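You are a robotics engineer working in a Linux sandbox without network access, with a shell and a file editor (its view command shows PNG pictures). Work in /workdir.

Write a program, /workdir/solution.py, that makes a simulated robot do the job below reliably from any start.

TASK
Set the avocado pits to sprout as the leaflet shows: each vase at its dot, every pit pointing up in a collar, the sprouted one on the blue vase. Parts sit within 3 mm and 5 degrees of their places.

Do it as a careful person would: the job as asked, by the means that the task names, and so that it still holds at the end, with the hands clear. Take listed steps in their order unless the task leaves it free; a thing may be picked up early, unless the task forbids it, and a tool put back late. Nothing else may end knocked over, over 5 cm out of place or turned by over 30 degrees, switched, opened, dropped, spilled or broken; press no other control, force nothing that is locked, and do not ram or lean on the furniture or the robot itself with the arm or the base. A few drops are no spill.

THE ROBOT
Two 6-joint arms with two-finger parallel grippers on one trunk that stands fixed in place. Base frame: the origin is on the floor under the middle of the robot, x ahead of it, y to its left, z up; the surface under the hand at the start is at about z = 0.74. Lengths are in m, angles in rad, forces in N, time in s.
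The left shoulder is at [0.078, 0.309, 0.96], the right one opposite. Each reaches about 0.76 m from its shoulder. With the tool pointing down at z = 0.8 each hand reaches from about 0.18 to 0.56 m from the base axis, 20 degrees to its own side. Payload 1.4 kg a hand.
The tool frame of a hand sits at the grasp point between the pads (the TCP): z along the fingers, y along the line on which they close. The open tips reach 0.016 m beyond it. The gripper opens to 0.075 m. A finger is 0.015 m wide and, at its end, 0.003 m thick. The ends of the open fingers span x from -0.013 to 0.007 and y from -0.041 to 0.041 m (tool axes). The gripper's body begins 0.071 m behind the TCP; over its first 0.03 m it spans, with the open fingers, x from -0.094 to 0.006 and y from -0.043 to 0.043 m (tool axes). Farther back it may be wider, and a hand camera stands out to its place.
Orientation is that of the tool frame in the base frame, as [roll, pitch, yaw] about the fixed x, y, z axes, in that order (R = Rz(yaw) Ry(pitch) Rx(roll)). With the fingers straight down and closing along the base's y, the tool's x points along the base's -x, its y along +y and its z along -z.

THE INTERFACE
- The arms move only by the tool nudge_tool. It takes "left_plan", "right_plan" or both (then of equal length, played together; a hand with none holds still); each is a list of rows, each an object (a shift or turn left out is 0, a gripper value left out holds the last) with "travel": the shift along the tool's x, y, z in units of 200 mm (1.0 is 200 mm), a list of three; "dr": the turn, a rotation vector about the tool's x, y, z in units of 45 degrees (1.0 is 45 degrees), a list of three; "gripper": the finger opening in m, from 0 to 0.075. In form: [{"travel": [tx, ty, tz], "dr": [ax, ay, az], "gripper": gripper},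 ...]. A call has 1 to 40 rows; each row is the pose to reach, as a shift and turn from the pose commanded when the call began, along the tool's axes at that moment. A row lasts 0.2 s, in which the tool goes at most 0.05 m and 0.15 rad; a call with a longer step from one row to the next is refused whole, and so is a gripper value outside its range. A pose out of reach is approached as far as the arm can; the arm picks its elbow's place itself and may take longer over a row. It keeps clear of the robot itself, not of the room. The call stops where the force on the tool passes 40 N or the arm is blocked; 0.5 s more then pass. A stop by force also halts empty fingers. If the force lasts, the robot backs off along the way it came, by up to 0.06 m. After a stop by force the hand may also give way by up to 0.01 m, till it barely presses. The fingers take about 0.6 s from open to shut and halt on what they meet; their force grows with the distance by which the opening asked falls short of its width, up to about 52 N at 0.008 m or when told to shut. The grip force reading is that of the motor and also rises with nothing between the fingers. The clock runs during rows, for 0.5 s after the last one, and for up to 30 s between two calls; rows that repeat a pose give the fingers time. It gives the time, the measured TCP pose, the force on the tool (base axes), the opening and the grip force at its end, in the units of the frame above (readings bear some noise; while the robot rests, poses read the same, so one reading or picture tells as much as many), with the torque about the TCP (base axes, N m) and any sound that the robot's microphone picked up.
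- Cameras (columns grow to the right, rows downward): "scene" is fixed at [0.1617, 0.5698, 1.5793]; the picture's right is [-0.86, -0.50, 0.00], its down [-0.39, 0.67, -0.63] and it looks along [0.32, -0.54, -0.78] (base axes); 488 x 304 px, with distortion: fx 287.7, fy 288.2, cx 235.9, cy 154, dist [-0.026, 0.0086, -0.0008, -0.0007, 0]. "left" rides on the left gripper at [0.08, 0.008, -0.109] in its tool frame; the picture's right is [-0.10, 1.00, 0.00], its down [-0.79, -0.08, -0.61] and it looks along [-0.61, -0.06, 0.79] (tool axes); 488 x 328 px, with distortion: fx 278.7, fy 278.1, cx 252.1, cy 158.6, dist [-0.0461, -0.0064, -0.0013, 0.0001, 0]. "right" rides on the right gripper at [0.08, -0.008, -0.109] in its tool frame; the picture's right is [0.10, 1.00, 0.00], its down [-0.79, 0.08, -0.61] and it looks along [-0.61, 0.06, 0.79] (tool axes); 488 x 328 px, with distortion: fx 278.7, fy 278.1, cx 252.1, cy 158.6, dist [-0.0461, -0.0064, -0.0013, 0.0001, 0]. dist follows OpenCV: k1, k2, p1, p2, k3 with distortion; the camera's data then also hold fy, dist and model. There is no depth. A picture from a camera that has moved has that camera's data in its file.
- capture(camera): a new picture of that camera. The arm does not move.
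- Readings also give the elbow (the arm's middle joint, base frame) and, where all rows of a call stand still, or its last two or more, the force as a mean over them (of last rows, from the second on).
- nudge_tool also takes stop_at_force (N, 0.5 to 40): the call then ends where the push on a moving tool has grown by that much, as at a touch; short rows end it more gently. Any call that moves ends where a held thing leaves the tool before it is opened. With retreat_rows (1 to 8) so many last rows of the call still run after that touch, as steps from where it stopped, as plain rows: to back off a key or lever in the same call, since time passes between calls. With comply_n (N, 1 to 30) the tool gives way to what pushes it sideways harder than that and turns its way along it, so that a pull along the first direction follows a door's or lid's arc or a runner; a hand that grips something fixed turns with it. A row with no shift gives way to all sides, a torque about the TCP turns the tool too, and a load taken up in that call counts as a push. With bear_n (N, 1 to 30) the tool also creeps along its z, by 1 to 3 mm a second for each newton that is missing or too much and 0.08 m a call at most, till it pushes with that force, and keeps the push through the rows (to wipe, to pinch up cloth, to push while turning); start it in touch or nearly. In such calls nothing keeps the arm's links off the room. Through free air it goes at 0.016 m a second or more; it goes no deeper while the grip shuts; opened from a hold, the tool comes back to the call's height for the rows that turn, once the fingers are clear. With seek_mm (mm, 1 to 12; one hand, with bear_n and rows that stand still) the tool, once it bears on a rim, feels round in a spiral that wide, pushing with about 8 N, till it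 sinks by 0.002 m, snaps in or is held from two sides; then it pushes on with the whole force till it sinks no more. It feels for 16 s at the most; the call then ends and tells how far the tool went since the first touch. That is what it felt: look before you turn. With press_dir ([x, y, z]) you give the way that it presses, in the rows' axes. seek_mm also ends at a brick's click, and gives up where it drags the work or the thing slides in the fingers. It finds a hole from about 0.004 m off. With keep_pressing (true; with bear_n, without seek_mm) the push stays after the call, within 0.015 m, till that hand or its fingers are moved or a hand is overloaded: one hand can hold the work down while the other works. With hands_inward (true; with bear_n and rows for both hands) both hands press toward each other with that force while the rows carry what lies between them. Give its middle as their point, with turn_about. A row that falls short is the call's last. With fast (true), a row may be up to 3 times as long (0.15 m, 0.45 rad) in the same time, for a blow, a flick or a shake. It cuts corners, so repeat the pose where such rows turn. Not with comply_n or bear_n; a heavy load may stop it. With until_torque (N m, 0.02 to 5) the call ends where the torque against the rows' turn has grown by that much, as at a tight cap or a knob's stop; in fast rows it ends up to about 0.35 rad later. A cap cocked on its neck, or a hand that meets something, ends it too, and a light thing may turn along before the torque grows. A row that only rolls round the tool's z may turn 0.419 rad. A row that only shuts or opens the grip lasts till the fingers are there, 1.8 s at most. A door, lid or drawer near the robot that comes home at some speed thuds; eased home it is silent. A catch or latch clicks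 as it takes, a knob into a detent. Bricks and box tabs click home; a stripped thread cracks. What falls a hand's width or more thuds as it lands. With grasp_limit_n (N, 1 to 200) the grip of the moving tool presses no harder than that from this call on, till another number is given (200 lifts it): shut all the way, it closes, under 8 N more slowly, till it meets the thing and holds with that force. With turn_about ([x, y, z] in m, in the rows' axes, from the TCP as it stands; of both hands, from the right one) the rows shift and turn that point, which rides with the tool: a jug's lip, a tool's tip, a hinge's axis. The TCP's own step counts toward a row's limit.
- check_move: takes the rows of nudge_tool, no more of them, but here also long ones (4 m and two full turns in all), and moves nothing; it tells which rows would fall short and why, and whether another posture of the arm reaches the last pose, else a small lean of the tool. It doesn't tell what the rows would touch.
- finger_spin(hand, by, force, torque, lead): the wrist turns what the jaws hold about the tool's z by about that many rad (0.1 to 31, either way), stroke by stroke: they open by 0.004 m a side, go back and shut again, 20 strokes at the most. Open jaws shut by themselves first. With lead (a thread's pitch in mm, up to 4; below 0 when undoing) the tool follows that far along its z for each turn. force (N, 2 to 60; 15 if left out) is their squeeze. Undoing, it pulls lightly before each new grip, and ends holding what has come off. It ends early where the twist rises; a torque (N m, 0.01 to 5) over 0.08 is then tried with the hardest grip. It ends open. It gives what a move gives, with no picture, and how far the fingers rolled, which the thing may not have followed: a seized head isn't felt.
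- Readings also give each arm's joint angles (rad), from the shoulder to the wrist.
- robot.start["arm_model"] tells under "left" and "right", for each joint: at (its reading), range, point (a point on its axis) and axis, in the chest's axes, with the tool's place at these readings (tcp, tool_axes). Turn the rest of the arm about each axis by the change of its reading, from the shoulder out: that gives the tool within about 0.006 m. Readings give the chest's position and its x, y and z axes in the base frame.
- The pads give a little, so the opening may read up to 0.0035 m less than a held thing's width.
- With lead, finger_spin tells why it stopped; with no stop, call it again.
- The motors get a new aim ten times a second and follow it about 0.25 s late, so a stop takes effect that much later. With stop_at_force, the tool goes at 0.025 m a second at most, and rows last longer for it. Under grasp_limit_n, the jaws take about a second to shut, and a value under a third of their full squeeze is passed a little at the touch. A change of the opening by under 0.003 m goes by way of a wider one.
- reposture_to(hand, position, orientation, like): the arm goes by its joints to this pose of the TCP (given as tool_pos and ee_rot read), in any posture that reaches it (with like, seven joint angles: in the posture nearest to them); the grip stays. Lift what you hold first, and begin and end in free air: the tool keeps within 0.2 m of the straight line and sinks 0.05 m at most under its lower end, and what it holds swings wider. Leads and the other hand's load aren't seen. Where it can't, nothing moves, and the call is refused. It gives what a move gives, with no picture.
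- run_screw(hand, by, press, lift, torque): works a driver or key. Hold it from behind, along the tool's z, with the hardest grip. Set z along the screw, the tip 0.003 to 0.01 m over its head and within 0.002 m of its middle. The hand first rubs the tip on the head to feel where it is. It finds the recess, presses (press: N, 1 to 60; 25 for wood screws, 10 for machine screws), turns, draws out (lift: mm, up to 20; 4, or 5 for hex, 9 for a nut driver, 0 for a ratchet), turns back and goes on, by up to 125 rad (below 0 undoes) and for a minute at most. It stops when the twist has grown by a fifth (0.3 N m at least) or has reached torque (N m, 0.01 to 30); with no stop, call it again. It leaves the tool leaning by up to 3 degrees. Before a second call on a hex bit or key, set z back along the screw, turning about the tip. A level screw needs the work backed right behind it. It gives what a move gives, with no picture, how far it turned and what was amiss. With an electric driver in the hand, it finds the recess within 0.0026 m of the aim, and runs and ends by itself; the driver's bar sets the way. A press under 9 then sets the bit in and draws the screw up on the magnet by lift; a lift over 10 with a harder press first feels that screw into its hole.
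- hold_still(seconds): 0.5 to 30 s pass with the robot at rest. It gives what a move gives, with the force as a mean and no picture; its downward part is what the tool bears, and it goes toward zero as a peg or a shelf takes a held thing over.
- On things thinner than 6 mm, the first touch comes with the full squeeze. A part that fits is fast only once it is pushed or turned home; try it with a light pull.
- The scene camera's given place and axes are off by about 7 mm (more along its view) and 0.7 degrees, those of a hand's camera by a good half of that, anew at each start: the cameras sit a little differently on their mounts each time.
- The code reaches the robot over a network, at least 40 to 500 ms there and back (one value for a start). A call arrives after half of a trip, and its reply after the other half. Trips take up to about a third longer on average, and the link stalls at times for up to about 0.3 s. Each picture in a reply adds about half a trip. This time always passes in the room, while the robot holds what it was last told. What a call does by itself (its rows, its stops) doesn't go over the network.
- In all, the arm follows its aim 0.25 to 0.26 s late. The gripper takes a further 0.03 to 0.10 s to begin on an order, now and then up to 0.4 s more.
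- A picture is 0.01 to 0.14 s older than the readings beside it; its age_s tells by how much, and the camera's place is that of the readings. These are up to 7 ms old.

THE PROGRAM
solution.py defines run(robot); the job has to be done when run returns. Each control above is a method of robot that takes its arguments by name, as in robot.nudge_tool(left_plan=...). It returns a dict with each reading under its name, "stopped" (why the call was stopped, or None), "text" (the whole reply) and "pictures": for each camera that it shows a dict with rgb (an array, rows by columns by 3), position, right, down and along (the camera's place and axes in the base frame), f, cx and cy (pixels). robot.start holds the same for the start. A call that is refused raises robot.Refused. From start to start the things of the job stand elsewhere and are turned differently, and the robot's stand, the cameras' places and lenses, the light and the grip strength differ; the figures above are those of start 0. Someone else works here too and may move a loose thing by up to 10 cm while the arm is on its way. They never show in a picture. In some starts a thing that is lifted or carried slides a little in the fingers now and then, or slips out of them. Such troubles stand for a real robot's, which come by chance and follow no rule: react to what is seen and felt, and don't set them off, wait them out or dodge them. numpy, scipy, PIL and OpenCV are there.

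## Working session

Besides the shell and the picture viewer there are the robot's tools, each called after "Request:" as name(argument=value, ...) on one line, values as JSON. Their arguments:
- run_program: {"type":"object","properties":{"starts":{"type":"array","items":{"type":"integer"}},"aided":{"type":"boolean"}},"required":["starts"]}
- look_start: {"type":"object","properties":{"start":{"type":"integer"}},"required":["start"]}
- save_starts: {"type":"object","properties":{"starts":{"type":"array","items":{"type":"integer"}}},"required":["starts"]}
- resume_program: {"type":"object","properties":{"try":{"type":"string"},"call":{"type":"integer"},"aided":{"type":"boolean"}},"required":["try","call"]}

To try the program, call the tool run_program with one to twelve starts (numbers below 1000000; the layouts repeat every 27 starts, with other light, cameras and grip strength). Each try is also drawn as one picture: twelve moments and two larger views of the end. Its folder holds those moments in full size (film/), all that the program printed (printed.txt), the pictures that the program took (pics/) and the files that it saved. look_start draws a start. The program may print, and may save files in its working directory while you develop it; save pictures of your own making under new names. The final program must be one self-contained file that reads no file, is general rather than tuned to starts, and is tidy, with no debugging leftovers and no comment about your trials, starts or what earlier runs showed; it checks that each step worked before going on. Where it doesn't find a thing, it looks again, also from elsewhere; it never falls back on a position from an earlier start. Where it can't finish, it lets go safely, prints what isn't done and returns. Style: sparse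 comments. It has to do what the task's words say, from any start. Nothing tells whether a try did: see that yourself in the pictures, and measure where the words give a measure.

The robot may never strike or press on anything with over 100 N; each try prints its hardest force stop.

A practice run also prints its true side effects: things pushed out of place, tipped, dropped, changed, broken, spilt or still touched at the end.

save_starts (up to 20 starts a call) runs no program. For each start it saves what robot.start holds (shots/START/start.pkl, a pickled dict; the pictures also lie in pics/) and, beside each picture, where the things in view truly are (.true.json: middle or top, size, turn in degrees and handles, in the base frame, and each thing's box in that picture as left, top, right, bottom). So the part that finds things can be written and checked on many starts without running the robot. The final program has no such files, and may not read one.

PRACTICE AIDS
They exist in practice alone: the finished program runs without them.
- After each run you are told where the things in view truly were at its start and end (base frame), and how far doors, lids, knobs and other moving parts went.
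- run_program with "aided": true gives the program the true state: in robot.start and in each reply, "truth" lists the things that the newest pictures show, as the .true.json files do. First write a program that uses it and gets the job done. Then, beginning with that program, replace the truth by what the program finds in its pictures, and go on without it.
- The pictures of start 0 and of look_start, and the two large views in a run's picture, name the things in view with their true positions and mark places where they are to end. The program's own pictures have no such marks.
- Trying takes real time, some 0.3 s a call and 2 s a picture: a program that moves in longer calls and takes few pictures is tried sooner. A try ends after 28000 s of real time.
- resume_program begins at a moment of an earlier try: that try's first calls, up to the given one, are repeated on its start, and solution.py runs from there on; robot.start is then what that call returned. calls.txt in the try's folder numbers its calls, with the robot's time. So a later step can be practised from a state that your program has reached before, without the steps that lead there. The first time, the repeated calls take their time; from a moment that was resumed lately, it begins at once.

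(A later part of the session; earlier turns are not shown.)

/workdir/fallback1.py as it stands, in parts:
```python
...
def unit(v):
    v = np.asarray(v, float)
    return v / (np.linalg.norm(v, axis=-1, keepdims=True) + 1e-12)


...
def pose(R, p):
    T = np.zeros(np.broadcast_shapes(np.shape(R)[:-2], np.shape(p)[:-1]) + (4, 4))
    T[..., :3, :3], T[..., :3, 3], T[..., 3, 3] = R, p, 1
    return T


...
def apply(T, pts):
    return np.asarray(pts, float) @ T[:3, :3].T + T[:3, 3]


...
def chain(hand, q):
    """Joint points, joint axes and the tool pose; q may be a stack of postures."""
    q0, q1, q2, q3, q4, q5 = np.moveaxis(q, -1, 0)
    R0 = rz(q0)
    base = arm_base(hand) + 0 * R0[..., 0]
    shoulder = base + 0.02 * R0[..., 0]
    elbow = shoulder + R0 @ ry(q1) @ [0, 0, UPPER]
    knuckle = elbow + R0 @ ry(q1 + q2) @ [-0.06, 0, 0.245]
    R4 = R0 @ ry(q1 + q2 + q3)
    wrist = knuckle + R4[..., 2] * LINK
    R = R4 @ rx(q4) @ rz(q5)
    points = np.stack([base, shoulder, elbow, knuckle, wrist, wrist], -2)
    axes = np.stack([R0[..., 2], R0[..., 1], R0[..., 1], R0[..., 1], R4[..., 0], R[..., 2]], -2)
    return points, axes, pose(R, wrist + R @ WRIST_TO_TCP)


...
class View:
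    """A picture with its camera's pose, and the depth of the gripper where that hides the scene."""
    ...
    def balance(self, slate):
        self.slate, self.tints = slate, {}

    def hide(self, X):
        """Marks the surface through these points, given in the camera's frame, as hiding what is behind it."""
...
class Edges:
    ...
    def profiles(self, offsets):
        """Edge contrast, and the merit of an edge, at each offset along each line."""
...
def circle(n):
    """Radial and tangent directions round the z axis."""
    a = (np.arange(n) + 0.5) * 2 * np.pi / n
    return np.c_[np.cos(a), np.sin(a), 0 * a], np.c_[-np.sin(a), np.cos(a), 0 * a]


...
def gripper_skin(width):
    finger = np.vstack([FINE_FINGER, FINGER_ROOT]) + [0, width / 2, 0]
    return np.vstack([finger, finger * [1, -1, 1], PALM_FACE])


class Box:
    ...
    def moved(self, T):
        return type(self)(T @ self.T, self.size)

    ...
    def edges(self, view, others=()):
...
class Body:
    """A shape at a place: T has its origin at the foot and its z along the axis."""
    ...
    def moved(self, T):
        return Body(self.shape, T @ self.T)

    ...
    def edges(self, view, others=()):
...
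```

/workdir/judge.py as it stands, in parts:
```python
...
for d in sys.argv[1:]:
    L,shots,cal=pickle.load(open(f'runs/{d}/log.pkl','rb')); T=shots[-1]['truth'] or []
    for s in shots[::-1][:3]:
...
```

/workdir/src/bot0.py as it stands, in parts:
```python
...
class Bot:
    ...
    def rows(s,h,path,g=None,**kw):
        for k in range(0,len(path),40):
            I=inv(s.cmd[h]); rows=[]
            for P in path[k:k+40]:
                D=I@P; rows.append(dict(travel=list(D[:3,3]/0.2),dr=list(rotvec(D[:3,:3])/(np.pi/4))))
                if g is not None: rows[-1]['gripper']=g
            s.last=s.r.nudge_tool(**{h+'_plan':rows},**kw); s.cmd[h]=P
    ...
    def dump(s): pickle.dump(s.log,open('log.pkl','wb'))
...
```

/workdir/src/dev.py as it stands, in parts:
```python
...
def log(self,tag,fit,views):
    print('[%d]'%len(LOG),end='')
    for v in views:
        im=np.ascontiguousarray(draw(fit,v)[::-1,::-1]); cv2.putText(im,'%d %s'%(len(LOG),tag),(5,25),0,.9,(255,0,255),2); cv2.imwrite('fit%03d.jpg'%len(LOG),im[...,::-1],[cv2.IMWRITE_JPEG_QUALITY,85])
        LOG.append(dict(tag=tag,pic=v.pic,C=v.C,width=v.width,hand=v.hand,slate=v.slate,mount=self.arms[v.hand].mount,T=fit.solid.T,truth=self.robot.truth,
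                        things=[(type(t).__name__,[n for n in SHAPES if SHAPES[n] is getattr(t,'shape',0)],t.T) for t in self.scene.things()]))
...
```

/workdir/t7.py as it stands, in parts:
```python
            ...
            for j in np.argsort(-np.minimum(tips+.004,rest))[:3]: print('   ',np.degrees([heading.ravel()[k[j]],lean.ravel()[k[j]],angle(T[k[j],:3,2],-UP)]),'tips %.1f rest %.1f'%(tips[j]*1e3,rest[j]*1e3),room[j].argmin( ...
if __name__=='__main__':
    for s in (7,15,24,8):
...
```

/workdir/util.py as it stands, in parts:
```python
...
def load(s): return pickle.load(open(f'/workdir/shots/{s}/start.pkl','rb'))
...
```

View /workdir/v/sheet.png

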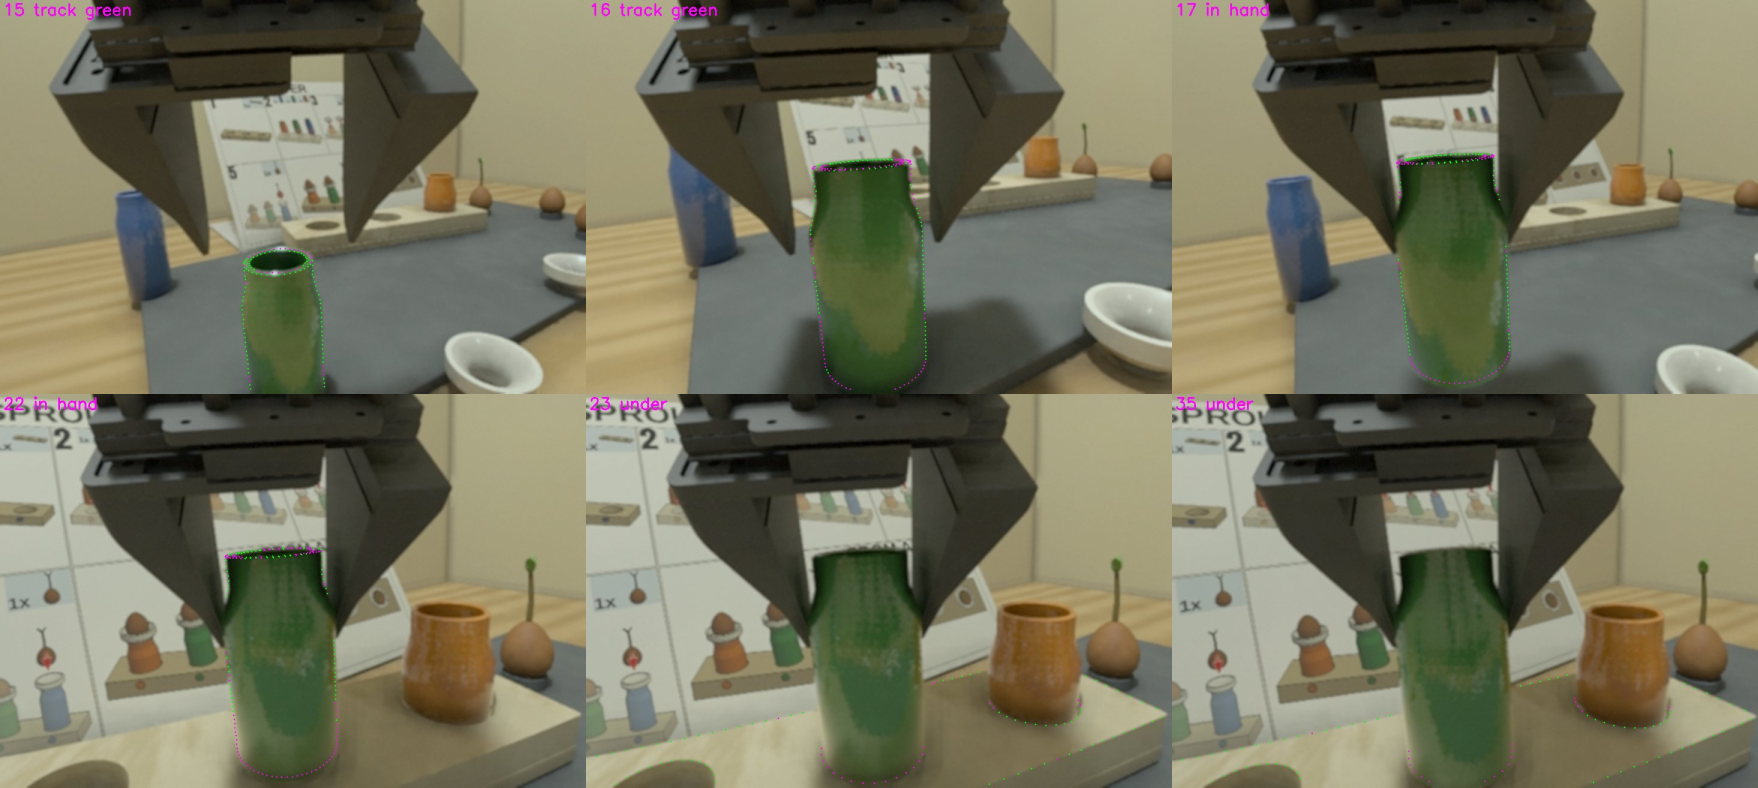

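```bash
cd /workdir; cat src/vision.py; cat src/find.py | sed -n 1,60p
```

```text
import cv2
from scipy.ndimage import gaussian_filter1d
from kin import *

RNG = np.random.default_rng(0)


def ramp(v, zero, one):
    return np.clip((v - zero) / (one - zero), 0, 1)


# By the logarithms of red over green, of green over blue, and of the brightness.
TINTS = {
    'slate': lambda a, b, light: ramp(a + b, 0.55, 0.35) * ramp(light, 0.6, 0.42),
    'stone': lambda a, b, light: ramp(light, 0.3, 0.55) * ramp(a + b, 0.12, 0.2) * ramp(a + b, 0.58, 0.46),
    'orange': lambda a, b, light: ramp(a, 0.34, 0.5),
    'green': lambda a, b, light: ramp(b - 2.2 * a, 0.18, 0.36) * ramp(b, 0.08, 0.2) * ramp(light, 0.7, 0.5),
    'blue': lambda a, b, light: ramp(0.4 * np.clip(a, 0, 0.15) - b, 0.04, 0.15),
    'collar': lambda a, b, light: ramp(light, 0.15, 0.4) * ramp(b, 0.22, 0.12),
    'pit': lambda a, b, light: ramp(a, 0.27, 0.37) * ramp(1.9 * a - b, 0.05, 0.15) * ramp(a, 0.6, 0.5),
}


def twist(x, centre=(0, 0, 0)):
    """The rigid motion that turns by x[:3] about a centre and shifts by x[3:]."""
    R = rot(x[:3])
    return pose(R, centre - R @ centre + x[3:])


def camera_pose(pic):
    u, _, vt = np.linalg.svd(np.array([pic['right'], pic['down'], pic['along']], float).T)
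    return pose(u @ vt, pic['position'])


class View:
    """A picture with its camera's pose, and the depth of the gripper where that hides the scene."""

    def __init__(self, pic, C):
        self.C = C
        self.focal = np.array([pic['f'], pic.get('fy', pic['f'])])
        self.middle = np.array([pic['cx'], pic['cy']])
        self.dist = np.array(pic.get('dist', np.zeros(5)), float)
        self.rgb = cv2.GaussianBlur(np.asarray(pic['rgb'], np.float32), (0, 0), 0.7)
        self.size = np.array(self.rgb.shape[1::-1])
        self.near = np.full(self.rgb.shape[:2], np.inf, np.float32)
        self.slate, self.tints = np.array([90.0, 87.0, 77.0]), {}

    def local_to_pixel(self, X):
        xy = X[..., :2] / np.maximum(X[..., 2:], 1e-3)
        x, y = xy[..., 0], xy[..., 1]
        k1, k2, p1, p2, _ = self.dist
        r = np.minimum(x * x + y * y, 2.0)
        d = 1 + k1 * r + k2 * r * r
        bent = [x * d + 2 * p1 * x * y + p2 * (r + 2 * x * x), y * d + p1 * (r + 2 * y * y) + 2 * p2 * x * y]
        return np.stack(bent, -1) * self.focal + self.middle

    def local(self, P):
        return (np.asarray(P) - self.C[:3, 3]) @ self.C[:3, :3]

    def project(self, P):
        return self.local_to_pixel(self.local(P))

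    def ray(self, uv):
        X = np.append((np.asarray(uv) - self.middle) / self.focal, 1.0)
        for _ in range(4):
            X[:2] += (uv - self.local_to_pixel(X)) / self.focal
        return unit(self.C[:3, :3] @ X)

    def sample(self, image, uv):
        uv = np.asarray(uv, np.float32)
        flat = uv.ndim == 2
        out = cv2.remap(image, uv[:, None] if flat else uv, None, cv2.INTER_LINEAR, borderMode=cv2.BORDER_REPLICATE)
        return out[:, 0] if flat else out

    def shows(self, P, border=2):
        X = self.local(P)
        uv = self.local_to_pixel(X)
        inside = (X[..., 2] > 0.03) & np.all((uv >= border) & (uv <= self.size - 1 - border), -1)
        ij = np.clip(np.round(uv), 0, self.size - 1).astype(int)
        return inside & (X[..., 2] < self.near[ij[..., 1], ij[..., 0]])

    def colour(self, name):
        """How much each pixel looks like a part, judged against the colour of the slate board."""
        if name not in self.tints:
            red, light, blue = np.moveaxis(np.log((self.rgb + 3) / (self.slate + 3)), 2, 0)
            self.tints[name] = TINTS[name](red - light, light - blue, light).astype(np.float32)
        return self.tints[name]

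    def balance(self, slate):
        self.slate, self.tints = slate, {}

    def hide(self, X):
        """Marks the surface through these points, given in the camera's frame, as hiding what is behind it."""
        ij = np.round(self.local_to_pixel(X)).astype(int)
        ok = (X[:, 2] > 0.02) & np.all((ij >= 0) & (ij < self.size), 1)
        self.near[:] = np.inf
        np.minimum.at(self.near, (ij[ok, 1], ij[ok, 0]), X[ok, 2])
        self.near = cv2.erode(self.near, np.ones((7, 7), np.uint8))


class Edges:
    """Points on a model's edges, each with the line across which its edge is sought in a view.

    P are the points, tangent the edges' directions. shade is +1 where the picture should get brighter toward
    `outward`, -1 where darker and 0 where unknown; tint weighs a colour map that should end at the edge;
    blur is over 1 for edges that are less sure than most.
    """

    def __init__(self, view, P, tangent, outward, shade=0.0, tint=0.0, colour=None, blur=1.0):
        keep = view.shows(P)
        self.view, self.colour, self.P = view, colour, P[keep]
        self.shade = np.broadcast_to(shade, len(P))[keep]
        self.tint = np.broadcast_to(tint, len(P))[keep]
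        self.blur = np.broadcast_to(blur, len(P))[keep]
        self.uv = view.project(self.P)
        flow = np.stack([view.project(self.P + 1e-5 * e) - self.uv for e in np.eye(3)], -1) / 1e-5
        along = unit(np.einsum('nij,nj->ni', flow, tangent[keep]))
        normal = np.stack([-along[:, 1], along[:, 0]], 1)
        pull = np.einsum('ni,nij->nj', normal, flow)
        sign = np.where(np.sum(pull * outward[keep], 1) < 0, -1.0, 1.0)[:, None]
        self.along, self.normal, self.pull = along, normal * sign, pull * sign
        self.J = None

    def moved_about(self, centre):
        """Pixels that each edge moves for a twist about the centre."""
        return np.hstack([np.cross(self.P - centre, self.pull), self.pull])

    def profiles(self, offsets):
        """Edge contrast, and the merit of an edge, at each offset along each line."""
        def read(image, across, aside=0.0):
            at = self.uv[:, None] + (offsets + across)[:, None] * self.normal[:, None] + aside * self.along[:, None]
            return self.view.sample(image, at)

        a, b, c, d = [read(self.view.rgb, i, j) for i in (-0.7, 0.7) for j in (-0.7, 0.7)]
        step, skew = (c + d - a - b) / 2, (b + d - a - c) / 2
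        contrast = np.linalg.norm(step, axis=2)
        light = np.linalg.norm(a + b + c + d, axis=2) / 4 + 40
        merit = np.maximum(contrast - np.linalg.norm(skew, axis=2) - 1, 0) / light
        merit = merit ** 2 / (merit ** 2 + 0.04 ** 2) * (1 + np.minimum(merit, 0.3)) / 1.3
        merit[step.sum(2) * self.shade[:, None] < 0] = 0
        if self.colour is not None:
            drop = read(self.colour, -2.0) - read(self.colour, 2.5)
            merit *= np.clip(1 + self.tint[:, None] * (drop - 0.3), 0, 1.5)
        return contrast, merit


def coarse_search(edges, cov, gap):
    """The step, within the Gaussian (gap, cov), that lays the edges best on the picture's."""
    J = np.vstack([e.J for e in edges])
    L = np.linalg.cholesky(cov)
    _, strength, basis = np.linalg.svd(J @ L / np.sqrt(len(J)), full_matrices=False)
    L = L @ basis[strength > 0.25].T
    A, start = J @ L, J @ gap
    spread = np.sqrt(np.mean(np.sum(A * A, 1)))
    if spread < 0.7:
        return gap
    reach = int(min(3.5 * spread + 4, 60))
    table = np.vstack([e.profiles(np.arange(-reach, reach + 1.0))[1] for e in edges])
    table -= np.median(table, axis=1, keepdims=True)
    rows = np.arange(len(J)) * table.shape[1]
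    mean, root = np.zeros(A.shape[1]), 1.3 * np.eye(A.shape[1])
    for _ in range(9):
        blur = max(0.25 * np.sqrt(np.mean(np.sum((A @ root) ** 2, 1))), 0.7)
        soft = gaussian_filter1d(table, blur, axis=1, mode='constant').ravel() * np.sqrt(blur)
        Z = mean + RNG.standard_normal((1200, len(mean))) @ root.T
        at = np.clip(Z @ A.T + start + reach + 0.5, 0, 2 * reach).astype(int)
        score = soft[at + rows].mean(1) - 0.002 * np.sum(Z * Z, 1)
        best = Z[np.argsort(-score)[:50]]
        mean = best[:25].mean(0)
        root = np.linalg.cholesky(1.3 * np.cov(best.T).reshape(len(mean), -1) + 1e-9 * np.eye(len(mean)))
    return gap + L @ mean


def nearest_edges(e, window):
    """For each line the offset of the best edge near it, and that edge's merit."""
    offsets = np.arange(-2 * window - 0.5, 2 * window + 0.6, 0.5)
    contrast, merit = e.profiles(offsets)
    before, here, after = contrast[:, :-2], contrast[:, 1:-1], contrast[:, 2:]
    merit = merit[:, 1:-1] * ((here >= before) & (here > after))
    k = np.argmax(merit * np.exp(-0.5 * (offsets[1:-1] / window) ** 2), 1)
    pick = np.arange(len(k)), k
    shift = 0.25 * (before[pick] - after[pick]) / np.minimum(before[pick] - 2 * here[pick] + after[pick], -1e-6)
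    return offsets[k + 1] + np.clip(shift, -0.5, 0.5), np.minimum(merit[pick], 1)


class Fit:
    """Fits the parameters x of a model, known as a Gaussian, to pictures. model(x) gives a list of Edges."""

    def __init__(self, model, prior, cov, search=True):
        self.x, self.cov, self.support, self.count = prior.copy(), cov, 0.0, 0
        info = np.linalg.inv(cov)
        for stage, window in enumerate([None, 2.5, 1.5, 1.0, 1.0][0 if search else 1:]):
            edges = [e for e in model(self.x) if len(e.P)]
            self.count = sum(len(e.P) for e in edges)
            if self.count < 12:
                self.support = 0.0
                return
            if window is None:
                self.x = self.x + coarse_search(edges, cov, prior - self.x)
                continue
            J = np.vstack([e.J for e in edges])
            offset, merit = np.hstack([nearest_edges(e, window) for e in edges])
            blur, step = np.concatenate([e.blur for e in edges]), np.zeros(len(prior))
            for _ in range(4):
                miss = offset - J @ step
                weight = merit / (1 + (miss / (0.45 * window * blur)) ** 2) ** 2 / 0.6 ** 2 / blur ** 3.5
                H = info + J.T @ (J * weight[:, None])
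                step = np.linalg.solve(H, J.T @ (weight * offset) + info @ (prior - self.x))
            self.x, self.cov = self.x + step, np.linalg.inv(H)
            agree = np.minimum(merit / 0.5, 1) * np.exp(-0.5 * ((offset - J @ step) / 0.7) ** 2 / blur)
            self.support = float(agree.mean())
            self.edges, self.agree, self.miss = edges, agree, offset - J @ step


def polyline(points, spacing):
    """Points and tangents along a chain of straight pieces."""
    P, tangent = [], []
    for a, b in zip(np.asarray(points, float)[:-1], np.asarray(points, float)[1:]):
        n = max(int(round(np.linalg.norm(b - a) / spacing)), 1)
        P.append(a + (b - a) * (np.arange(n)[:, None] + 0.5) / n)
        tangent.append(np.tile(unit(b - a), (n, 1)))
    return np.vstack(P), np.vstack(tangent)


def circle(n):
    """Radial and tangent directions round the z axis."""
    a = (np.arange(n) + 0.5) * 2 * np.pi / n
    return np.c_[np.cos(a), np.sin(a), 0 * a], np.c_[-np.sin(a), np.cos(a), 0 * a]


def fit_solid(solid, views, sd, others=(), frame=np.eye(3)):
    """Fits a solid's pose. sd holds the expected turns about, and shifts along, the frame's axes."""
    centre, n = solid.centre, len(views)
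    to_world = np.kron(np.eye(2), frame)

    def model(x):
        out = []
        for k, view in enumerate(views):
            own = slice(6 + 3 * k, 9 + 3 * k)
            e = solid.moved(shifted(twist(to_world @ x[:6], centre), x[own])).edges(view, others)
            e.J = np.zeros((len(e.P), len(x)))
            e.J[:, :6], e.J[:, own] = e.moved_about(centre) @ to_world, e.pull
            out.append(e)
        return out

    # Several views never agree exactly, so each may shift a little by itself.
    spread = np.append(sd, np.full(3 * n, 0.0006 if n > 1 else 1e-5))
    fit = Fit(model, np.zeros(len(spread)), np.diag(spread ** 2))
    fit.solid = solid.moved(twist(to_world @ fit.x[:6], centre))
    return fit
from scipy.ndimage import maximum_filter
from calib import *
from parts import *


def ground_grid(x, y, step, z):
    X, Y = np.meshgrid(np.arange(*x, step), np.arange(*y, step), indexing='ij')
    return np.stack([X, Y, np.full_like(X, z)], -1)


def best_places(field, grid, stencil, yaws, count):
    """Where and at which yaw a stencil, a function of its own x and y, matches a top-down map best."""
    step = grid[1, 0, 0] - grid[0, 0, 0]
    u = np.arange(-round(0.4 / step), round(0.4 / step) + 1) * step
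    U = np.stack([*np.meshgrid(u, u, indexing='ij'), np.zeros((len(u), len(u)))], -1)
    scores = np.array([cv2.filter2D(field.astype(np.float32), -1, stencil(*np.moveaxis(U @ rz(yaw), 2, 0)[:2])
                                    .astype(np.float32), borderType=cv2.BORDER_CONSTANT) for yaw in yaws])
    peaks = np.argwhere(scores == maximum_filter(scores, 9))
    peaks = peaks[np.argsort(-scores[tuple(peaks.T)])[:count]]
    return [np.array([*grid[i, j, :2], yaws[k]]) for k, i, j in peaks]


def rectangle_stencil(size, band):
    def stencil(x, y):
        out = np.maximum(np.abs(x) - size[0] / 2, np.abs(y) - size[1] / 2)
        return 1.0 * ((out < 0) & (out > -band)) - 1.0 * ((out >= 0) & (out < band))
    return stencil


def top_down(views, grid, name):
    """For each point how much the views show it in a colour, from -1 to 1; 0 where none shows it."""
    seen = [view.shows(grid) for view in views]
    values = [(2 * view.sample(view.colour(name), view.project(grid)) - 1) * mask for view, mask in zip(views, seen)]
    return np.sum(values, 0) / np.maximum(np.sum(seen, 0), 1)


def board_places(views, count):
    grid = ground_grid((0.15, 0.95), (-0.65, 0.75), 0.005, BOARD_Z)
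    yaws = np.radians(np.arange(70, 111, 2))
    return best_places(top_down(views, grid, 'slate'), grid, rectangle_stencil(BOARD_SIZE, 0.04), yaws, count)


def block_places(views, count):
    def stencil(x, y):
        hole = np.hypot(x - SOCKET_PITCH * np.clip(np.round(x / SOCKET_PITCH), -1, 1), y) < SOCKET_RADIUS
        return np.where(hole, -0.3, rectangle_stencil(BLOCK_SIZE, 0.02)(x, y))

    grid = ground_grid((0.25, 0.9), (-0.5, 0.6), 0.004, BLOCK_Z)
    field = top_down(views, grid, 'stone') + 0.6
    return best_places(field * (field != 0.6), grid, stencil, np.radians(np.arange(40, 141, 2.5)), count)


def slate_colour(views, board):
    P = apply(board.T, ground_grid((-0.29, 0.29), (-0.11, 0.11), 0.01, BOARD_SIZE[2] / 2).reshape(-1, 3))
    rgb = np.vstack([view.sample(view.rgb, view.project(P))[view.shows(P)] for view in views])
    dull = rgb[(np.log((rgb[:, 0] + 3) / (rgb[:, 2] + 3)) < 0.45) & (rgb[:, 1] < 150)]
    return np.median(dull, 0) if len(dull) else views[0].slate


def find_leaflet(views, board, others):
```

```bash
cd /workdir; cat > t15.py <<'E'
import sys,pickle,re,numpy as np
sys.path.insert(0,'/workdir/src')
from job import *
np.set_printoptions(precision=1,suppress=True,linewidth=200)
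H=dict(orange=.07,green=.09,blue=.11)
D=[]
for d in sys.argv[1:]:
    L,shots,cal=pickle.load(open(f'{d}/log.pkl','rb')); out=[]; lastpick=None
    for i,l in enumerate(L):
        if l['tag'].startswith('track') and l['tag'][6:] in H and L[min(i+1,len(L)-1)]['tag']=='in hand': lastpick=i; name=l['tag'][6:]; n=0
        if l['tag']=='under' and lastpick and L[i-1]['tag']=='in hand' and abs(l['T'][2,3]-.767)<.004:
            n+=1
            if n!=3: continue
            tr={t['name'].split()[0]:t for t in l['truth'] if 'centre' in t}
            if name not in tr or 'stone' not in tr: continue
            v=Body(SHAPES[name],L[i-1]['T']); b=tr['stone']; a=np.radians(b['yaw'])
            ah=unit((v.centre-l['C'][:3,3])*[1,1,0]); F=np.array([ah,np.cross(UP,ah),UP])
            socks=[np.array(b['centre'])+k*.095*np.array([np.cos(a),np.sin(a),0]) for k in(-1,0,1)]
            ts=min(socks,key=lambda s:np.linalg.norm((s-v.centre)[:2])); es=min([apply(l['T'],[k*.095,0,0]) for k in(-1,0,1)],key=lambda s:np.linalg.norm((s-v.centre)[:2]))
            ev=F@(v.centre-tr[name]['centre'])*1e3; eb=F@(es-ts)*1e3
            p=L[lastpick]; tp=[t for t in p['truth'] if t['name'].startswith(name)][0]; vp=Body(SHAPES[name],p['T']); ah=unit((vp.centre-p['C'][:3,3])*[1,1,0]); F=np.array([ah,np.cross(UP,ah),UP])
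            v0=Body(SHAPES[name],L[lastpick-1]['T'])
            print(d[5:],i,name[0],l['hand'][0],'far',F@(v0.centre-tp['centre'])*1e3,'pick',F@(vp.centre-tp['centre'])*1e3,'vase',ev,'block',eb,'diff %.1f %.1f'%tuple((ev-eb)[:2]))
            D.append((ev-eb)[:2])
print(np.mean(D,0),np.std(D,0))
E
python t15.py runs/028* runs/029_start{15,17,21,22,23,25,26} | sed 's/  */ /g; s/start//'
```

```text
028_10 10 o l far [ 2.2 -4.7 -1.6] pick [-1.9 -4. -0.3] vase [-4.2 -3.6 -2.9] block [-3.7 -3.4 -3. ] diff -0.5 -0.1
028_10 20 g l far [ 0.6 -3.8 -1.5] pick [ 0.9 -3.9 -0.2] vase [-0.8 -5.2 -2.4] block [-2.4 -4.9 -3.4] diff 1.6 -0.3
028_10 30 b l far [-1.6 -4.9 -3.3] pick [-0.6 -4.2 -2.3] vase [-1.3 -4.3 -3.3] block [ 0.2 -4. 0. ] diff -1.4 -0.4
028_11 9 o l far [ 2.6 3.3 -1.3] pick [ 1.7 5.1 -0.9] vase [ 0.7 6.2 -0.3] block [ 0.1 6.4 -0.8] diff 0.6 -0.1
028_11 19 g l far [ 1.9 4.3 -1.4] pick [2. 4.4 0.1] vase [-2.1 5.4 0.8] block [-1.5 5.7 -0.2] diff -0.6 -0.3
028_11 60 g l far [ 4.8 3.4 -1.7] pick [ 5.1 3. -1.6] vase [ 1.4 5.4 -0.2] block [-0.9 5.8 -0.1] diff 2.4 -0.4
028_11 94 b l far [ 3.3 2.7 -1.7] pick [ 1.7 4.6 -1.1] vase [-2.3 5.5 -0.4] block [-2. 5.8 -0.3] diff -0.2 -0.3
028_12 8 o l far [-4.8 3.5 -2. ] pick [-5.1 3. -2.4] vase [-4.9 2.1 -2.5] block [-6.7 2.4 -3. ] diff 1.8 -0.3
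028_12 18 g l far [-3.4 1.7 -0.4] pick [-4.9 3.1 -0.1] vase [-7.6 0.8 -0.3] block [-6.5 1.3 -1.8] diff -1.1 -0.5
028_12 28 b l far [-3.6 3.6 -3. ] pick [-4. 3.9 -2. ] vase [-4.9 -0.4 -1.7] block [-7.6 0.9 -1.8] diff 2.7 -1.3
028_13 9 o l far [ 2.9 8.9 -2.7] pick [-0.6 8.3 -0.3] vase [-4.9 8.6 0.1] block [-6. 8.6 -0.6] diff 1.2 0.0
028_13 19 g r far [ 4.9 7.1 -2.3] pick [ 4.2 7.1 -1.5] vase [ 3. 8.6 -2.1] block [ 2.9 8.9 -2.1] diff 0.0 -0.3
028_13 29 b l far [-1.3 10.2 -0.5] pick [-2. 11.7 1. ] vase [-4.3 7.7 1.7] block [-5.2 8.7 0.1] diff 0.9 -1.0
028_13 70 b l far [-0.5 9.3 0.3] pick [-1.3 9.4 0.1] vase [-3.9 7.1 -0.2] block [-5.9 8.2 -0.3] diff 2.0 -1.1
028_14 9 o l far [ 5.2 -1.4 -0.4] pick [ 0. -0.7 1. ] vase [-0.5 -2.8 -1.1] block [-1.5 -3.1 -1.6] diff 1.0 0.4
028_14 19 g l far [ 3.1 -2. -0.6] pick [ 2.6 -2.2 1. ] vase [-1.5 -2.1 0.9] block [-0.6 -1.9 -0.1] diff -0.9 -0.3
028_14 29 b l far [ 3.6 -1.8 -1.2] pick [ 2.1 -2.3 1.2] vase [ 2.5 -2.2 1. ] block [ 0.5 -1.4 0.6] diff 2.1 -0.9
028_3 9 o l far [-3.1 1.1 -2.1] pick [-2.4 0.7 -0.4] vase [-4. 0.5 -2.9] block [-3.8 0.1 -2.9] diff -0.2 0.4
028_3 19 g l far [-1.9 -0.3 -0.5] pick [-1.2 -1. -0. ] vase [-0.1 -0.2 -0.8] block [-3.1 0.2 -1.3] diff 3.0 -0.4
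028_3 60 g l far [-3.3 -1. -0.8] pick [-2.8 -0.6 -0.4] vase [-1.7 0.7 -0.2] block [-2.5 0.3 -1.3] diff 0.8 0.4
028_3 75 b l far [-1.5 -1.1 0.1] pick [-1.8 -0.6 -0.2] vase [-1.6 -0.9 -2. ] block [-0.8 -0.1 0. ] diff -0.8 -0.8
028_8 11 o l far [-2. 6.7 -1.7] pick [-1.8 6.5 -1.2] vase [-6.2 4. -2.5] block [-6.1 4.2 -2.7] diff -0.0 -0.2
028_8 21 g l far [-3.6 4.7 -1. ] pick [-1.9 4.6 -0.3] vase [-2.1 5.9 -0.6] block [-5.4 5.5 -1.4] diff 3.4 0.4
028_8 62 g l far [-0.2 6.2 -1.3] pick [ 0.4 5.5 -0.4] vase [-1.8 5. -0.9] block [-5.4 4.9 -1.6] diff 3.6 0.1
028_8 101 b l far [ 3.8 -5. -3.3] pick [ 4.1 -5.5 -1.7] vase [-3.3 4.8 -2.3] block [-4. 6.3 0. ] diff 0.8 -1.5
028_9 10 o l far [-0.1 4.8 -0.6] pick [-0.5 4.7 -0.5] vase [-2.4 4.5 0.4] block [-2.9 4.8 -0.5] diff 0.5 -0.3
028_9 20 g r far [ 3.4 3.1 -2.5] pick [ 3.8 3.1 -1.2] vase [ 2.6 4. -1.3] block [ 1.9 3.4 -1.4] diff 0.7 0.6
028_9 30 b l far [ 4. 5.5 -0.6] pick [1.1 5.6 0.1] vase [-3.5 4.5 -0.6] block [-3. 3.5 0. ] diff -0.5 1.1
029_15 8 o l far [-5.9 7.7 -0.7] pick [-9. 8.2 0.7] vase [-7.5 5.6 1.3] block [-7.6 5.6 0.3] diff 0.1 -0.1
029_15 24 g l far [-7.6 2.9 -0.6] pick [-8.9 3.2 0.7] vase [-8.5 2.3 1.4] block [-8.5 2.7 0.7] diff 0.1 -0.4
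029_15 66 b l far [-10.3 -0.9 -0.8] pick [-10.2 -0.5 -0.2] vase [-8.6 3.9 -0.3] block [-6.8 3.6 0. ] diff -1.8 0.3
029_17 8 o l far [-10.1 1.1 -0.7] pick [-11.2 1.4 0.3] vase [-10.8 -1.8 0.7] block [-10.5 -1.8 -0.4] diff -0.3 -0.1
029_17 18 g l far [-10.1 0.6 -1. ] pick [-9.8 0.4 -0.9] vase [-9.2 -2.9 0.1] block [-9.7 -2.8 -0.2] diff 0.5 -0.1
029_17 28 b l far [-8.4 3.2 -0.9] pick [-9.4 2.7 0. ] vase [-7.3 -4.5 1.3] block [-8.3 -4.5 0.9] diff 1.0 0.0
029_17 69 b l far [-7.2 6.3 -0.9] pick [-7.5 6.2 -0.8] vase [-7.2 -5.3 1.3] block [-8.8 -4.4 0.8] diff 1.6 -0.9
029_21 10 o l far [ 7.9 -0.1 -2.1] pick [ 8.8 -1.2 -2.1] vase [ 8. 2.2 -2.1] block [ 5.3 2.1 -2.6] diff 2.7 0.2
029_21 32 g l far [ 8.8 0.8 -1.6] pick [ 6.5 1.1 -0.7] vase [ 5.9 3.8 -1.7] block [ 4.5 3.8 -2. ] diff 1.5 -0.0
029_21 73 g l far [ 9.5 -3.5 -2.1] pick [ 9.1 -3.2 -2.2] vase [ 7.8 3.5 -1.8] block [ 4.2 3.6 -2.2] diff 3.6 -0.1
029_21 95 b l far [ 8.2 0.5 -3.1] pick [ 7.3 1.3 -1.7] vase [ 5.2 5.3 -1.1] block [ 3.3 5.5 -1.6] diff 1.9 -0.2
029_22 13 o l far [ 2.4 -0.2 -0.3] pick [-0.1 0.4 0.9] vase [-1.9 0.9 -0.2] block [-0.9 1. -1.5] diff -0.9 -0.1
029_22 23 g l far [ 1.1 -0.3 -1. ] pick [0.1 0.1 1. ] vase [ 1.2 0.8 -0.1] block [-1.5 0.5 -0.9] diff 2.7 0.4
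029_22 64 g l far [-0.2 -0.8 -0.5] pick [ 1.9 -1.5 0.1] vase [ 2.5 -0.9 -1.1] block [-1.8 -0.5 -1.2] diff 4.3 -0.4
029_22 105 g l far [ 0.4 0.7 -0.3] pick [ 3.2 -0.4 0.3] vase [ 3.6 1.4 -0.1] block [-1.2 1.3 -0.2] diff 4.8 0.0
029_22 146 g l far [ 0.5 -0.4 -0.6] pick [ 2.4 -0.1 0.6] vase [2.7 0.5 0.1] block [-1.3 0.3 -0.3] diff 4.0 0.2
029_22 187 g l far [-0.8 1.1 -0.2] pick [ 1.5 -0.8 -0. ] vase [-1.7 0.5 -0.2] block [-1. 0.2 -0.4] diff -0.7 0.3
029_22 197 b l far [ 1.9 2.8 -2.3] pick [ 0.6 2.2 -0.3] vase [3.1 0.5 0.8] block [-1.3 0.4 0.8] diff 4.5 0.1
029_22 238 b l far [ 2.6 1.8 -0.2] pick [1.4 2.1 1.2] vase [1.8 0.6 1. ] block [-1.6 0.6 0.1] diff 3.5 0.0
029_22 279 b l far [ 1.4 1.1 -1. ] pick [-0.4 1.9 1.2] vase [1.4 1.1 0.8] block [-1.7 1.6 -0.1] diff 3.1 -0.5
029_22 320 b l far [ 1.7 2.1 -0.8] pick [-0.9 1.3 1.2] vase [1. 0.9 0.6] block [-1.8 1.3 -0.4] diff 2.8 -0.4
029_22 361 b l far [ 1.1 1.6 -0.6] pick [-0.6 1.9 0.7] vase [ 1. -0.1 0.2] block [-2.2 0.4 -1. ] diff 3.3 -0.5
029_22 402 b l far [ 0.5 1.3 -0.5] pick [-1.2 0.6 1. ] vase [ 0.1 -0.7 0.6] block [-1.8 -0.1 -0.6] diff 1.9 -0.6
029_23 12 o l far [12.3 -9. -2.2] pick [10.6 -8.5 -0.8] vase [ 9.9 -9.2 -0.1] block [ 9.7 -9.2 -1.1] diff 0.2 0.0
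029_23 22 g l far [ 9.9 -7.8 -1.2] pick [ 9.9 -7.3 -1.1] vase [13.4 -5.8 -0.6] block [ 9.3 -6. -0.5] diff 4.1 0.3
029_23 56 b l far [ 13.2 -10.7 -2.9] pick [ 13.5 -11.2 -1.4] vase [13.3 -5. 0.2] block [ 9.8 -6. -0.4] diff 3.5 0.9
029_23 97 b l far [ 10.4 -11.2 -1.8] pick [ 10.9 -11.7 -0.7] vase [12.1 -7.5 0.3] block [ 9.4 -7.6 -0.3] diff 2.6 0.1
029_23 138 b l far [ 7.5 -13.4 -2.4] pick [ 9.1 -12.3 -1.5] vase [13.3 -6.9 0.4] block [10. -7.3 0.3] diff 3.3 0.4
029_23 179 b l far [ 8.4 -12.6 -1.4] pick [ 8.4 -12.7 -0.7] vase [11.2 -6.6 -0.7] block [ 9.2 -6.7 -0.7] diff 2.0 0.1
029_25 11 o l far [-6.9 0.9 -1.2] pick [-11.4 1. -1.1] vase [-10.6 -1.2 -1.2] block [-10.6 -1.2 -2.5] diff 0.0 0.1
029_25 78 b l far [-6.4 3.6 -1. ] pick [-8.3 3.9 1.1] vase [-8.1 -2.8 -2. ] block [-4.3 8.2 3.6] diff -3.8 -11.0
029_25 119 b l far [-5.2 4. -0.7] pick [-7.7 4.3 0.8] vase [-7.6 -4. -2.2] block [-4.6 6.8 3.4] diff -3.0 -10.7
029_25 201 b l far [-5.2 3.6 -0.6] pick [-6.8 4.4 1.2] vase [-9.5 -3.3 -2.9] block [-7.4 -3. 0. ] diff -2.1 -0.3
029_26 9 o l far [-2. 5.2 -0.7] pick [-3.2 5.7 0. ] vase [-3.7 4.5 1.3] block [-4.1 4.5 0.1] diff 0.4 -0.1
029_26 19 g l far [-1.4 4.3 -1.3] pick [-1.8 4.7 0.6] vase [-2.1 4.6 1.3] block [-4. 4.8 1.1] diff 1.9 -0.1
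029_26 34 b l far [ 4. 0.7 -4.8] pick [ 4.4 0.4 -1.3] vase [-2. 4.2 0.2] block [-3.1 4.6 0. ] diff 1.2 -0.4
[ 1.2 -0.5] [1.9 1.9]
```

```bash
cd /workdir; cat > t16.py <<'E'
import sys,pickle,re,numpy as np
sys.path.insert(0,'/workdir/src')
from job import *
from dev import draw
def view_of(l):
    v=View(l['pic'],l['C']); v.pic=l['pic']; v.hide(apply(inv(l['mount']),gripper_skin(l['width']))); v.balance(l['slate']); return v
def things_of(l):
    out=[]
    for k,n,T in l['things']:
        if k=='Body': out.append(Body(SHAPES[n[0]] if n else STAND,T))
    return out
if __name__=='__main__':
    ims=[]
    for d,i,n in [('029_start22',17,'green'),('029_start22',99,'green'),('029_start23',16,'green'),('029_start23',50,'blue'),('028_start8',15,'green')]:
        L=pickle.load(open(f'runs/{d}/log.pkl','rb'))[0]; l=L[i]; v=view_of(l); b=Body(SHAPES[n],l['T']); print(l['tag'])
        e=b.edges(v); k=3
        im=cv2.resize(np.clip(255*(v.pic['rgb']/255)**.6,0,255).astype(np.uint8),None,fx=k,fy=k,interpolation=cv2.INTER_CUBIC)
        for u in e.uv[::2]: cv2.circle(im,(int((u[0]+.5)*k),int((u[1]+.5)*k)),1,(255,0,255),-1)
        c=int(e.uv[:,0].mean()); ims.append(im[:255*k,(c-62)*k:(c+62)*k][::-1,::-1])
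    cv2.imwrite('v/a.png',np.hstack(ims)[...,::-1])
E
python t16.py
```

```text
in hand
in hand
in hand
in hand
in hand
```

View /workdir/v/a.png

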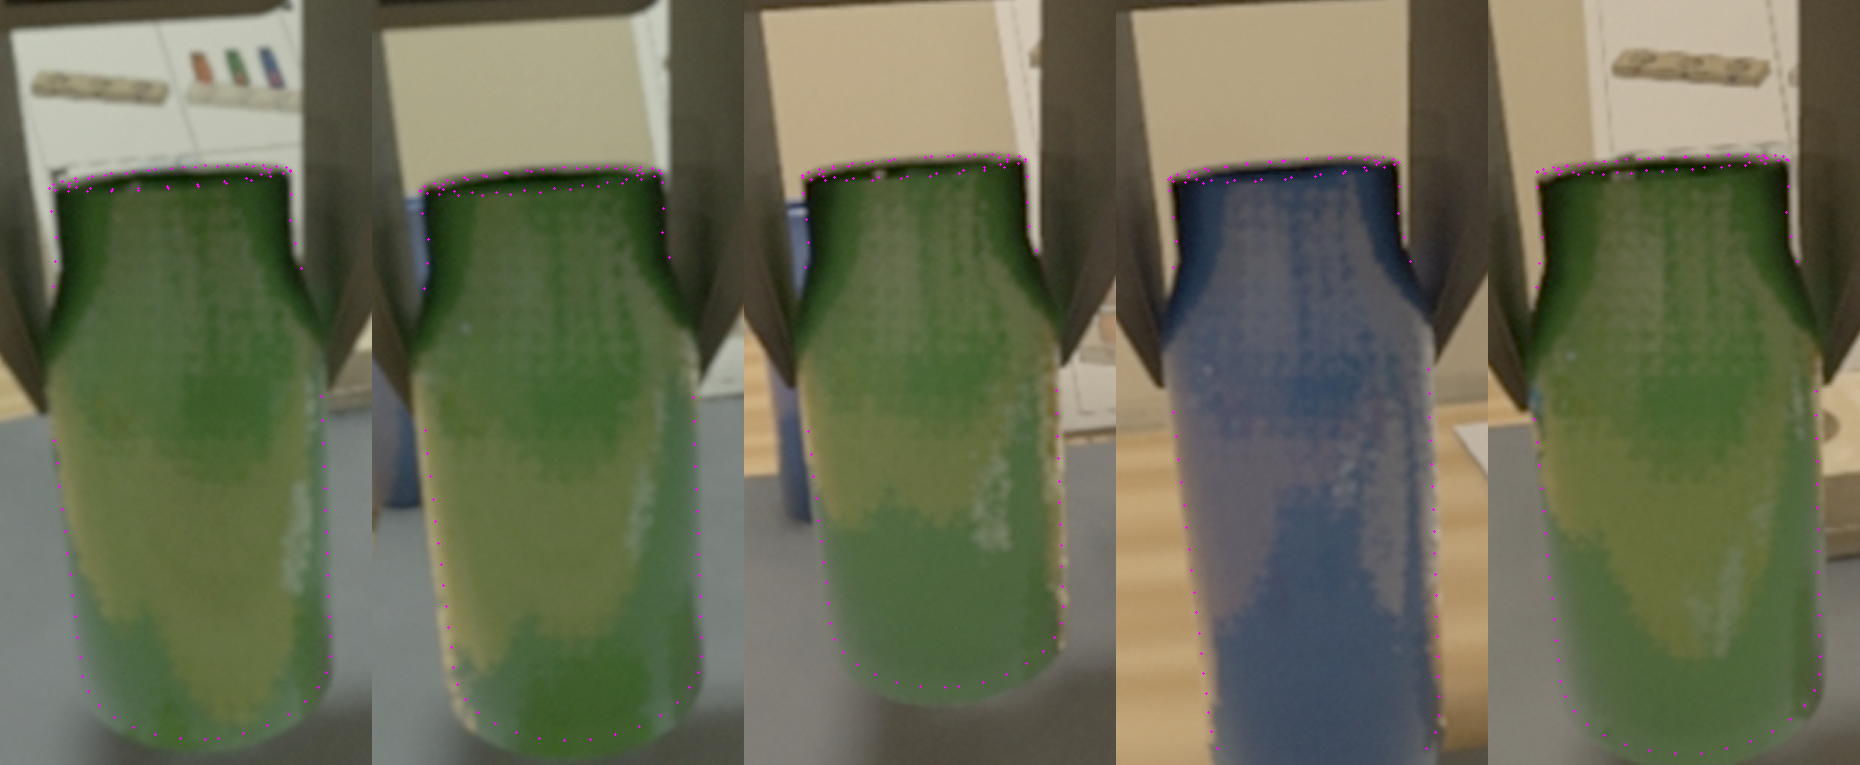

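```bash
cd /workdir; export OMP_NUM_THREADS=1; cat > t17.py <<'E'
# dataset: first-attempt vase seatings with truth-corrected in-camera pose
from t16 import *
import glob
H=dict(orange=.07,green=.09,blue=.11); D=[]
for d in sorted(glob.glob('runs/02[5689]*')):
    L,shots,cal=pickle.load(open(f'{d}/log.pkl','rb')); lastpick=None
    for i,l in enumerate(L):
        if l['tag'].startswith('track') and L[min(i+1,len(L)-1)]['tag']=='in hand': lastpick=i if l['tag'][6:] in H else None; name=l['tag'][6:]; n=0
        if l['tag']=='under' and lastpick and L[i-1]['tag']=='in hand' and abs(l['T'][2,3]-.767)<.004:
            n+=1
            if n!=3: continue
            E=[]
            for j in (i-4,i-2,i):
                l=L[j]; tr={t['name'].split()[0]:t for t in l['truth'] if 'centre' in t}
                if name not in tr or 'stone' not in tr: continue
                v=Body(SHAPES[name],L[j-1]['T']); b=tr['stone']; a=np.radians(b['yaw'])
                socks=[np.array(b['centre'])+k*.095*np.array([np.cos(a),np.sin(a),0]) for k in(-1,0,1)]
                ts=min(socks,key=lambda s:np.linalg.norm((s-v.centre)[:2])); es=min([apply(l['T'],[k*.095,0,0]) for k in(-1,0,1)],key=lambda s:np.linalg.norm((s-v.centre)[:2]))
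                true=np.array(tr[name]['centre'])-ts+es
                E.append(apply(inv(L[j-1]['C']),true)); tilt=tr[name]['tilt']
            if len(E)<3 or np.linalg.norm(np.mean(E,0)-apply(inv(l['C']),v.centre))>.007 or tilt>2: continue
            p=L[lastpick]; standing=Body(SHAPES[name],p['T']).tilt<.05
            D.append(dict(run=d[5:],name=name,true=np.mean(E,0),far=L[lastpick-1],pick=p,lift=L[lastpick+1],over=[L[j-1] for j in(i-4,i-2,i)],under=[L[j] for j in(i-4,i-2,i)],standing=standing,i=i))
print(len(D),sum(x['standing'] for x in D)); pickle.dump(D,open('v/vases.pkl','wb'))
E
python t17.py
cat > t18.py <<'E'
from t16 import *
np.set_printoptions(precision=2,suppress=True,linewidth=200)
D=[x for x in pickle.load(open('v/vases.pkl','rb')) if x['standing']]
off=np.arange(-7,7.1,.5); rows={}
for x in D:
  for key in ('lift','over'):
    l=x[key] if key=='lift' else x['over'][0]; v=view_of(l); b=Body(SHAPES[x['name']],l['T'])
    ah=unit((b.centre-l['C'][:3,3])*[1,1,0]); d=apply(l['C'],x['true'])-b.centre
    b=b.moved(pose(np.eye(3),ah*(d@ah)))
    e=b.edges(v); X=apply(inv(b.T),e.P); h=b.shape.height; z=X[:,2]; r=np.hypot(X[:,0],X[:,1]); dep=(e.P-b.centre)@ah
    c,m=e.profiles(off); c=c/(c.max(1,keepdims=True)+3)
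    G={'topfar':(z>h-.001)&(r>.019)&(dep>.008),'neck':(z>h-.01)&(z<h-.001),'shoulder':(z<h-.01)&(z>h-.027),'body':(z<h-.032)&(z>.003),'foot':(z<.0015)&(dep<-.015)}
    for g,k in G.items():
        if k.sum()>2: rows.setdefault((key,g),[]).append(c[k].mean(0))
ims=[]
for k,R in rows.items():
    R=np.array(R); print(k,len(R),'peak mean',off[R.mean(0).argmax()],'median peak',np.median(off[R.argmax(1)]),'sd',np.std(off[R.argmax(1)]).round(2))
    im=np.zeros((100,len(off)+1)); im[:len(R),:-1]=R[:100]; im[:,14]=np.maximum(im[:,14],.3); ims.append(im)
cv2.imwrite('v/a.png',cv2.resize((np.hstack(ims)*255).astype(np.uint8),None,fx=5,fy=5,interpolation=cv2.INTER_NEAREST))
E
python t18.py
```

```text
83 71
('lift', 'neck') 71 peak mean -0.5 median peak -0.5 sd 1.25
('lift', 'shoulder') 71 peak mean -1.0 median peak -1.0 sd 0.68
('lift', 'body') 71 peak mean -0.5 median peak -0.5 sd 0.66
('lift', 'foot') 47 peak mean 0.5 median peak 0.5 sd 0.94
('over', 'topfar') 64 peak mean 0.0 median peak 0.5 sd 0.79
('over', 'neck') 71 peak mean -0.5 median peak -0.5 sd 1.17
('over', 'shoulder') 71 peak mean -1.0 median peak -1.0 sd 0.48
('over', 'body') 71 peak mean -0.5 median peak -1.0 sd 1.06
('over', 'foot') 47 peak mean 1.0 median peak 1.5 sd 1.05
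('lift', 'topfar') 62 peak mean 0.0 median peak 0.0 sd 0.77
```

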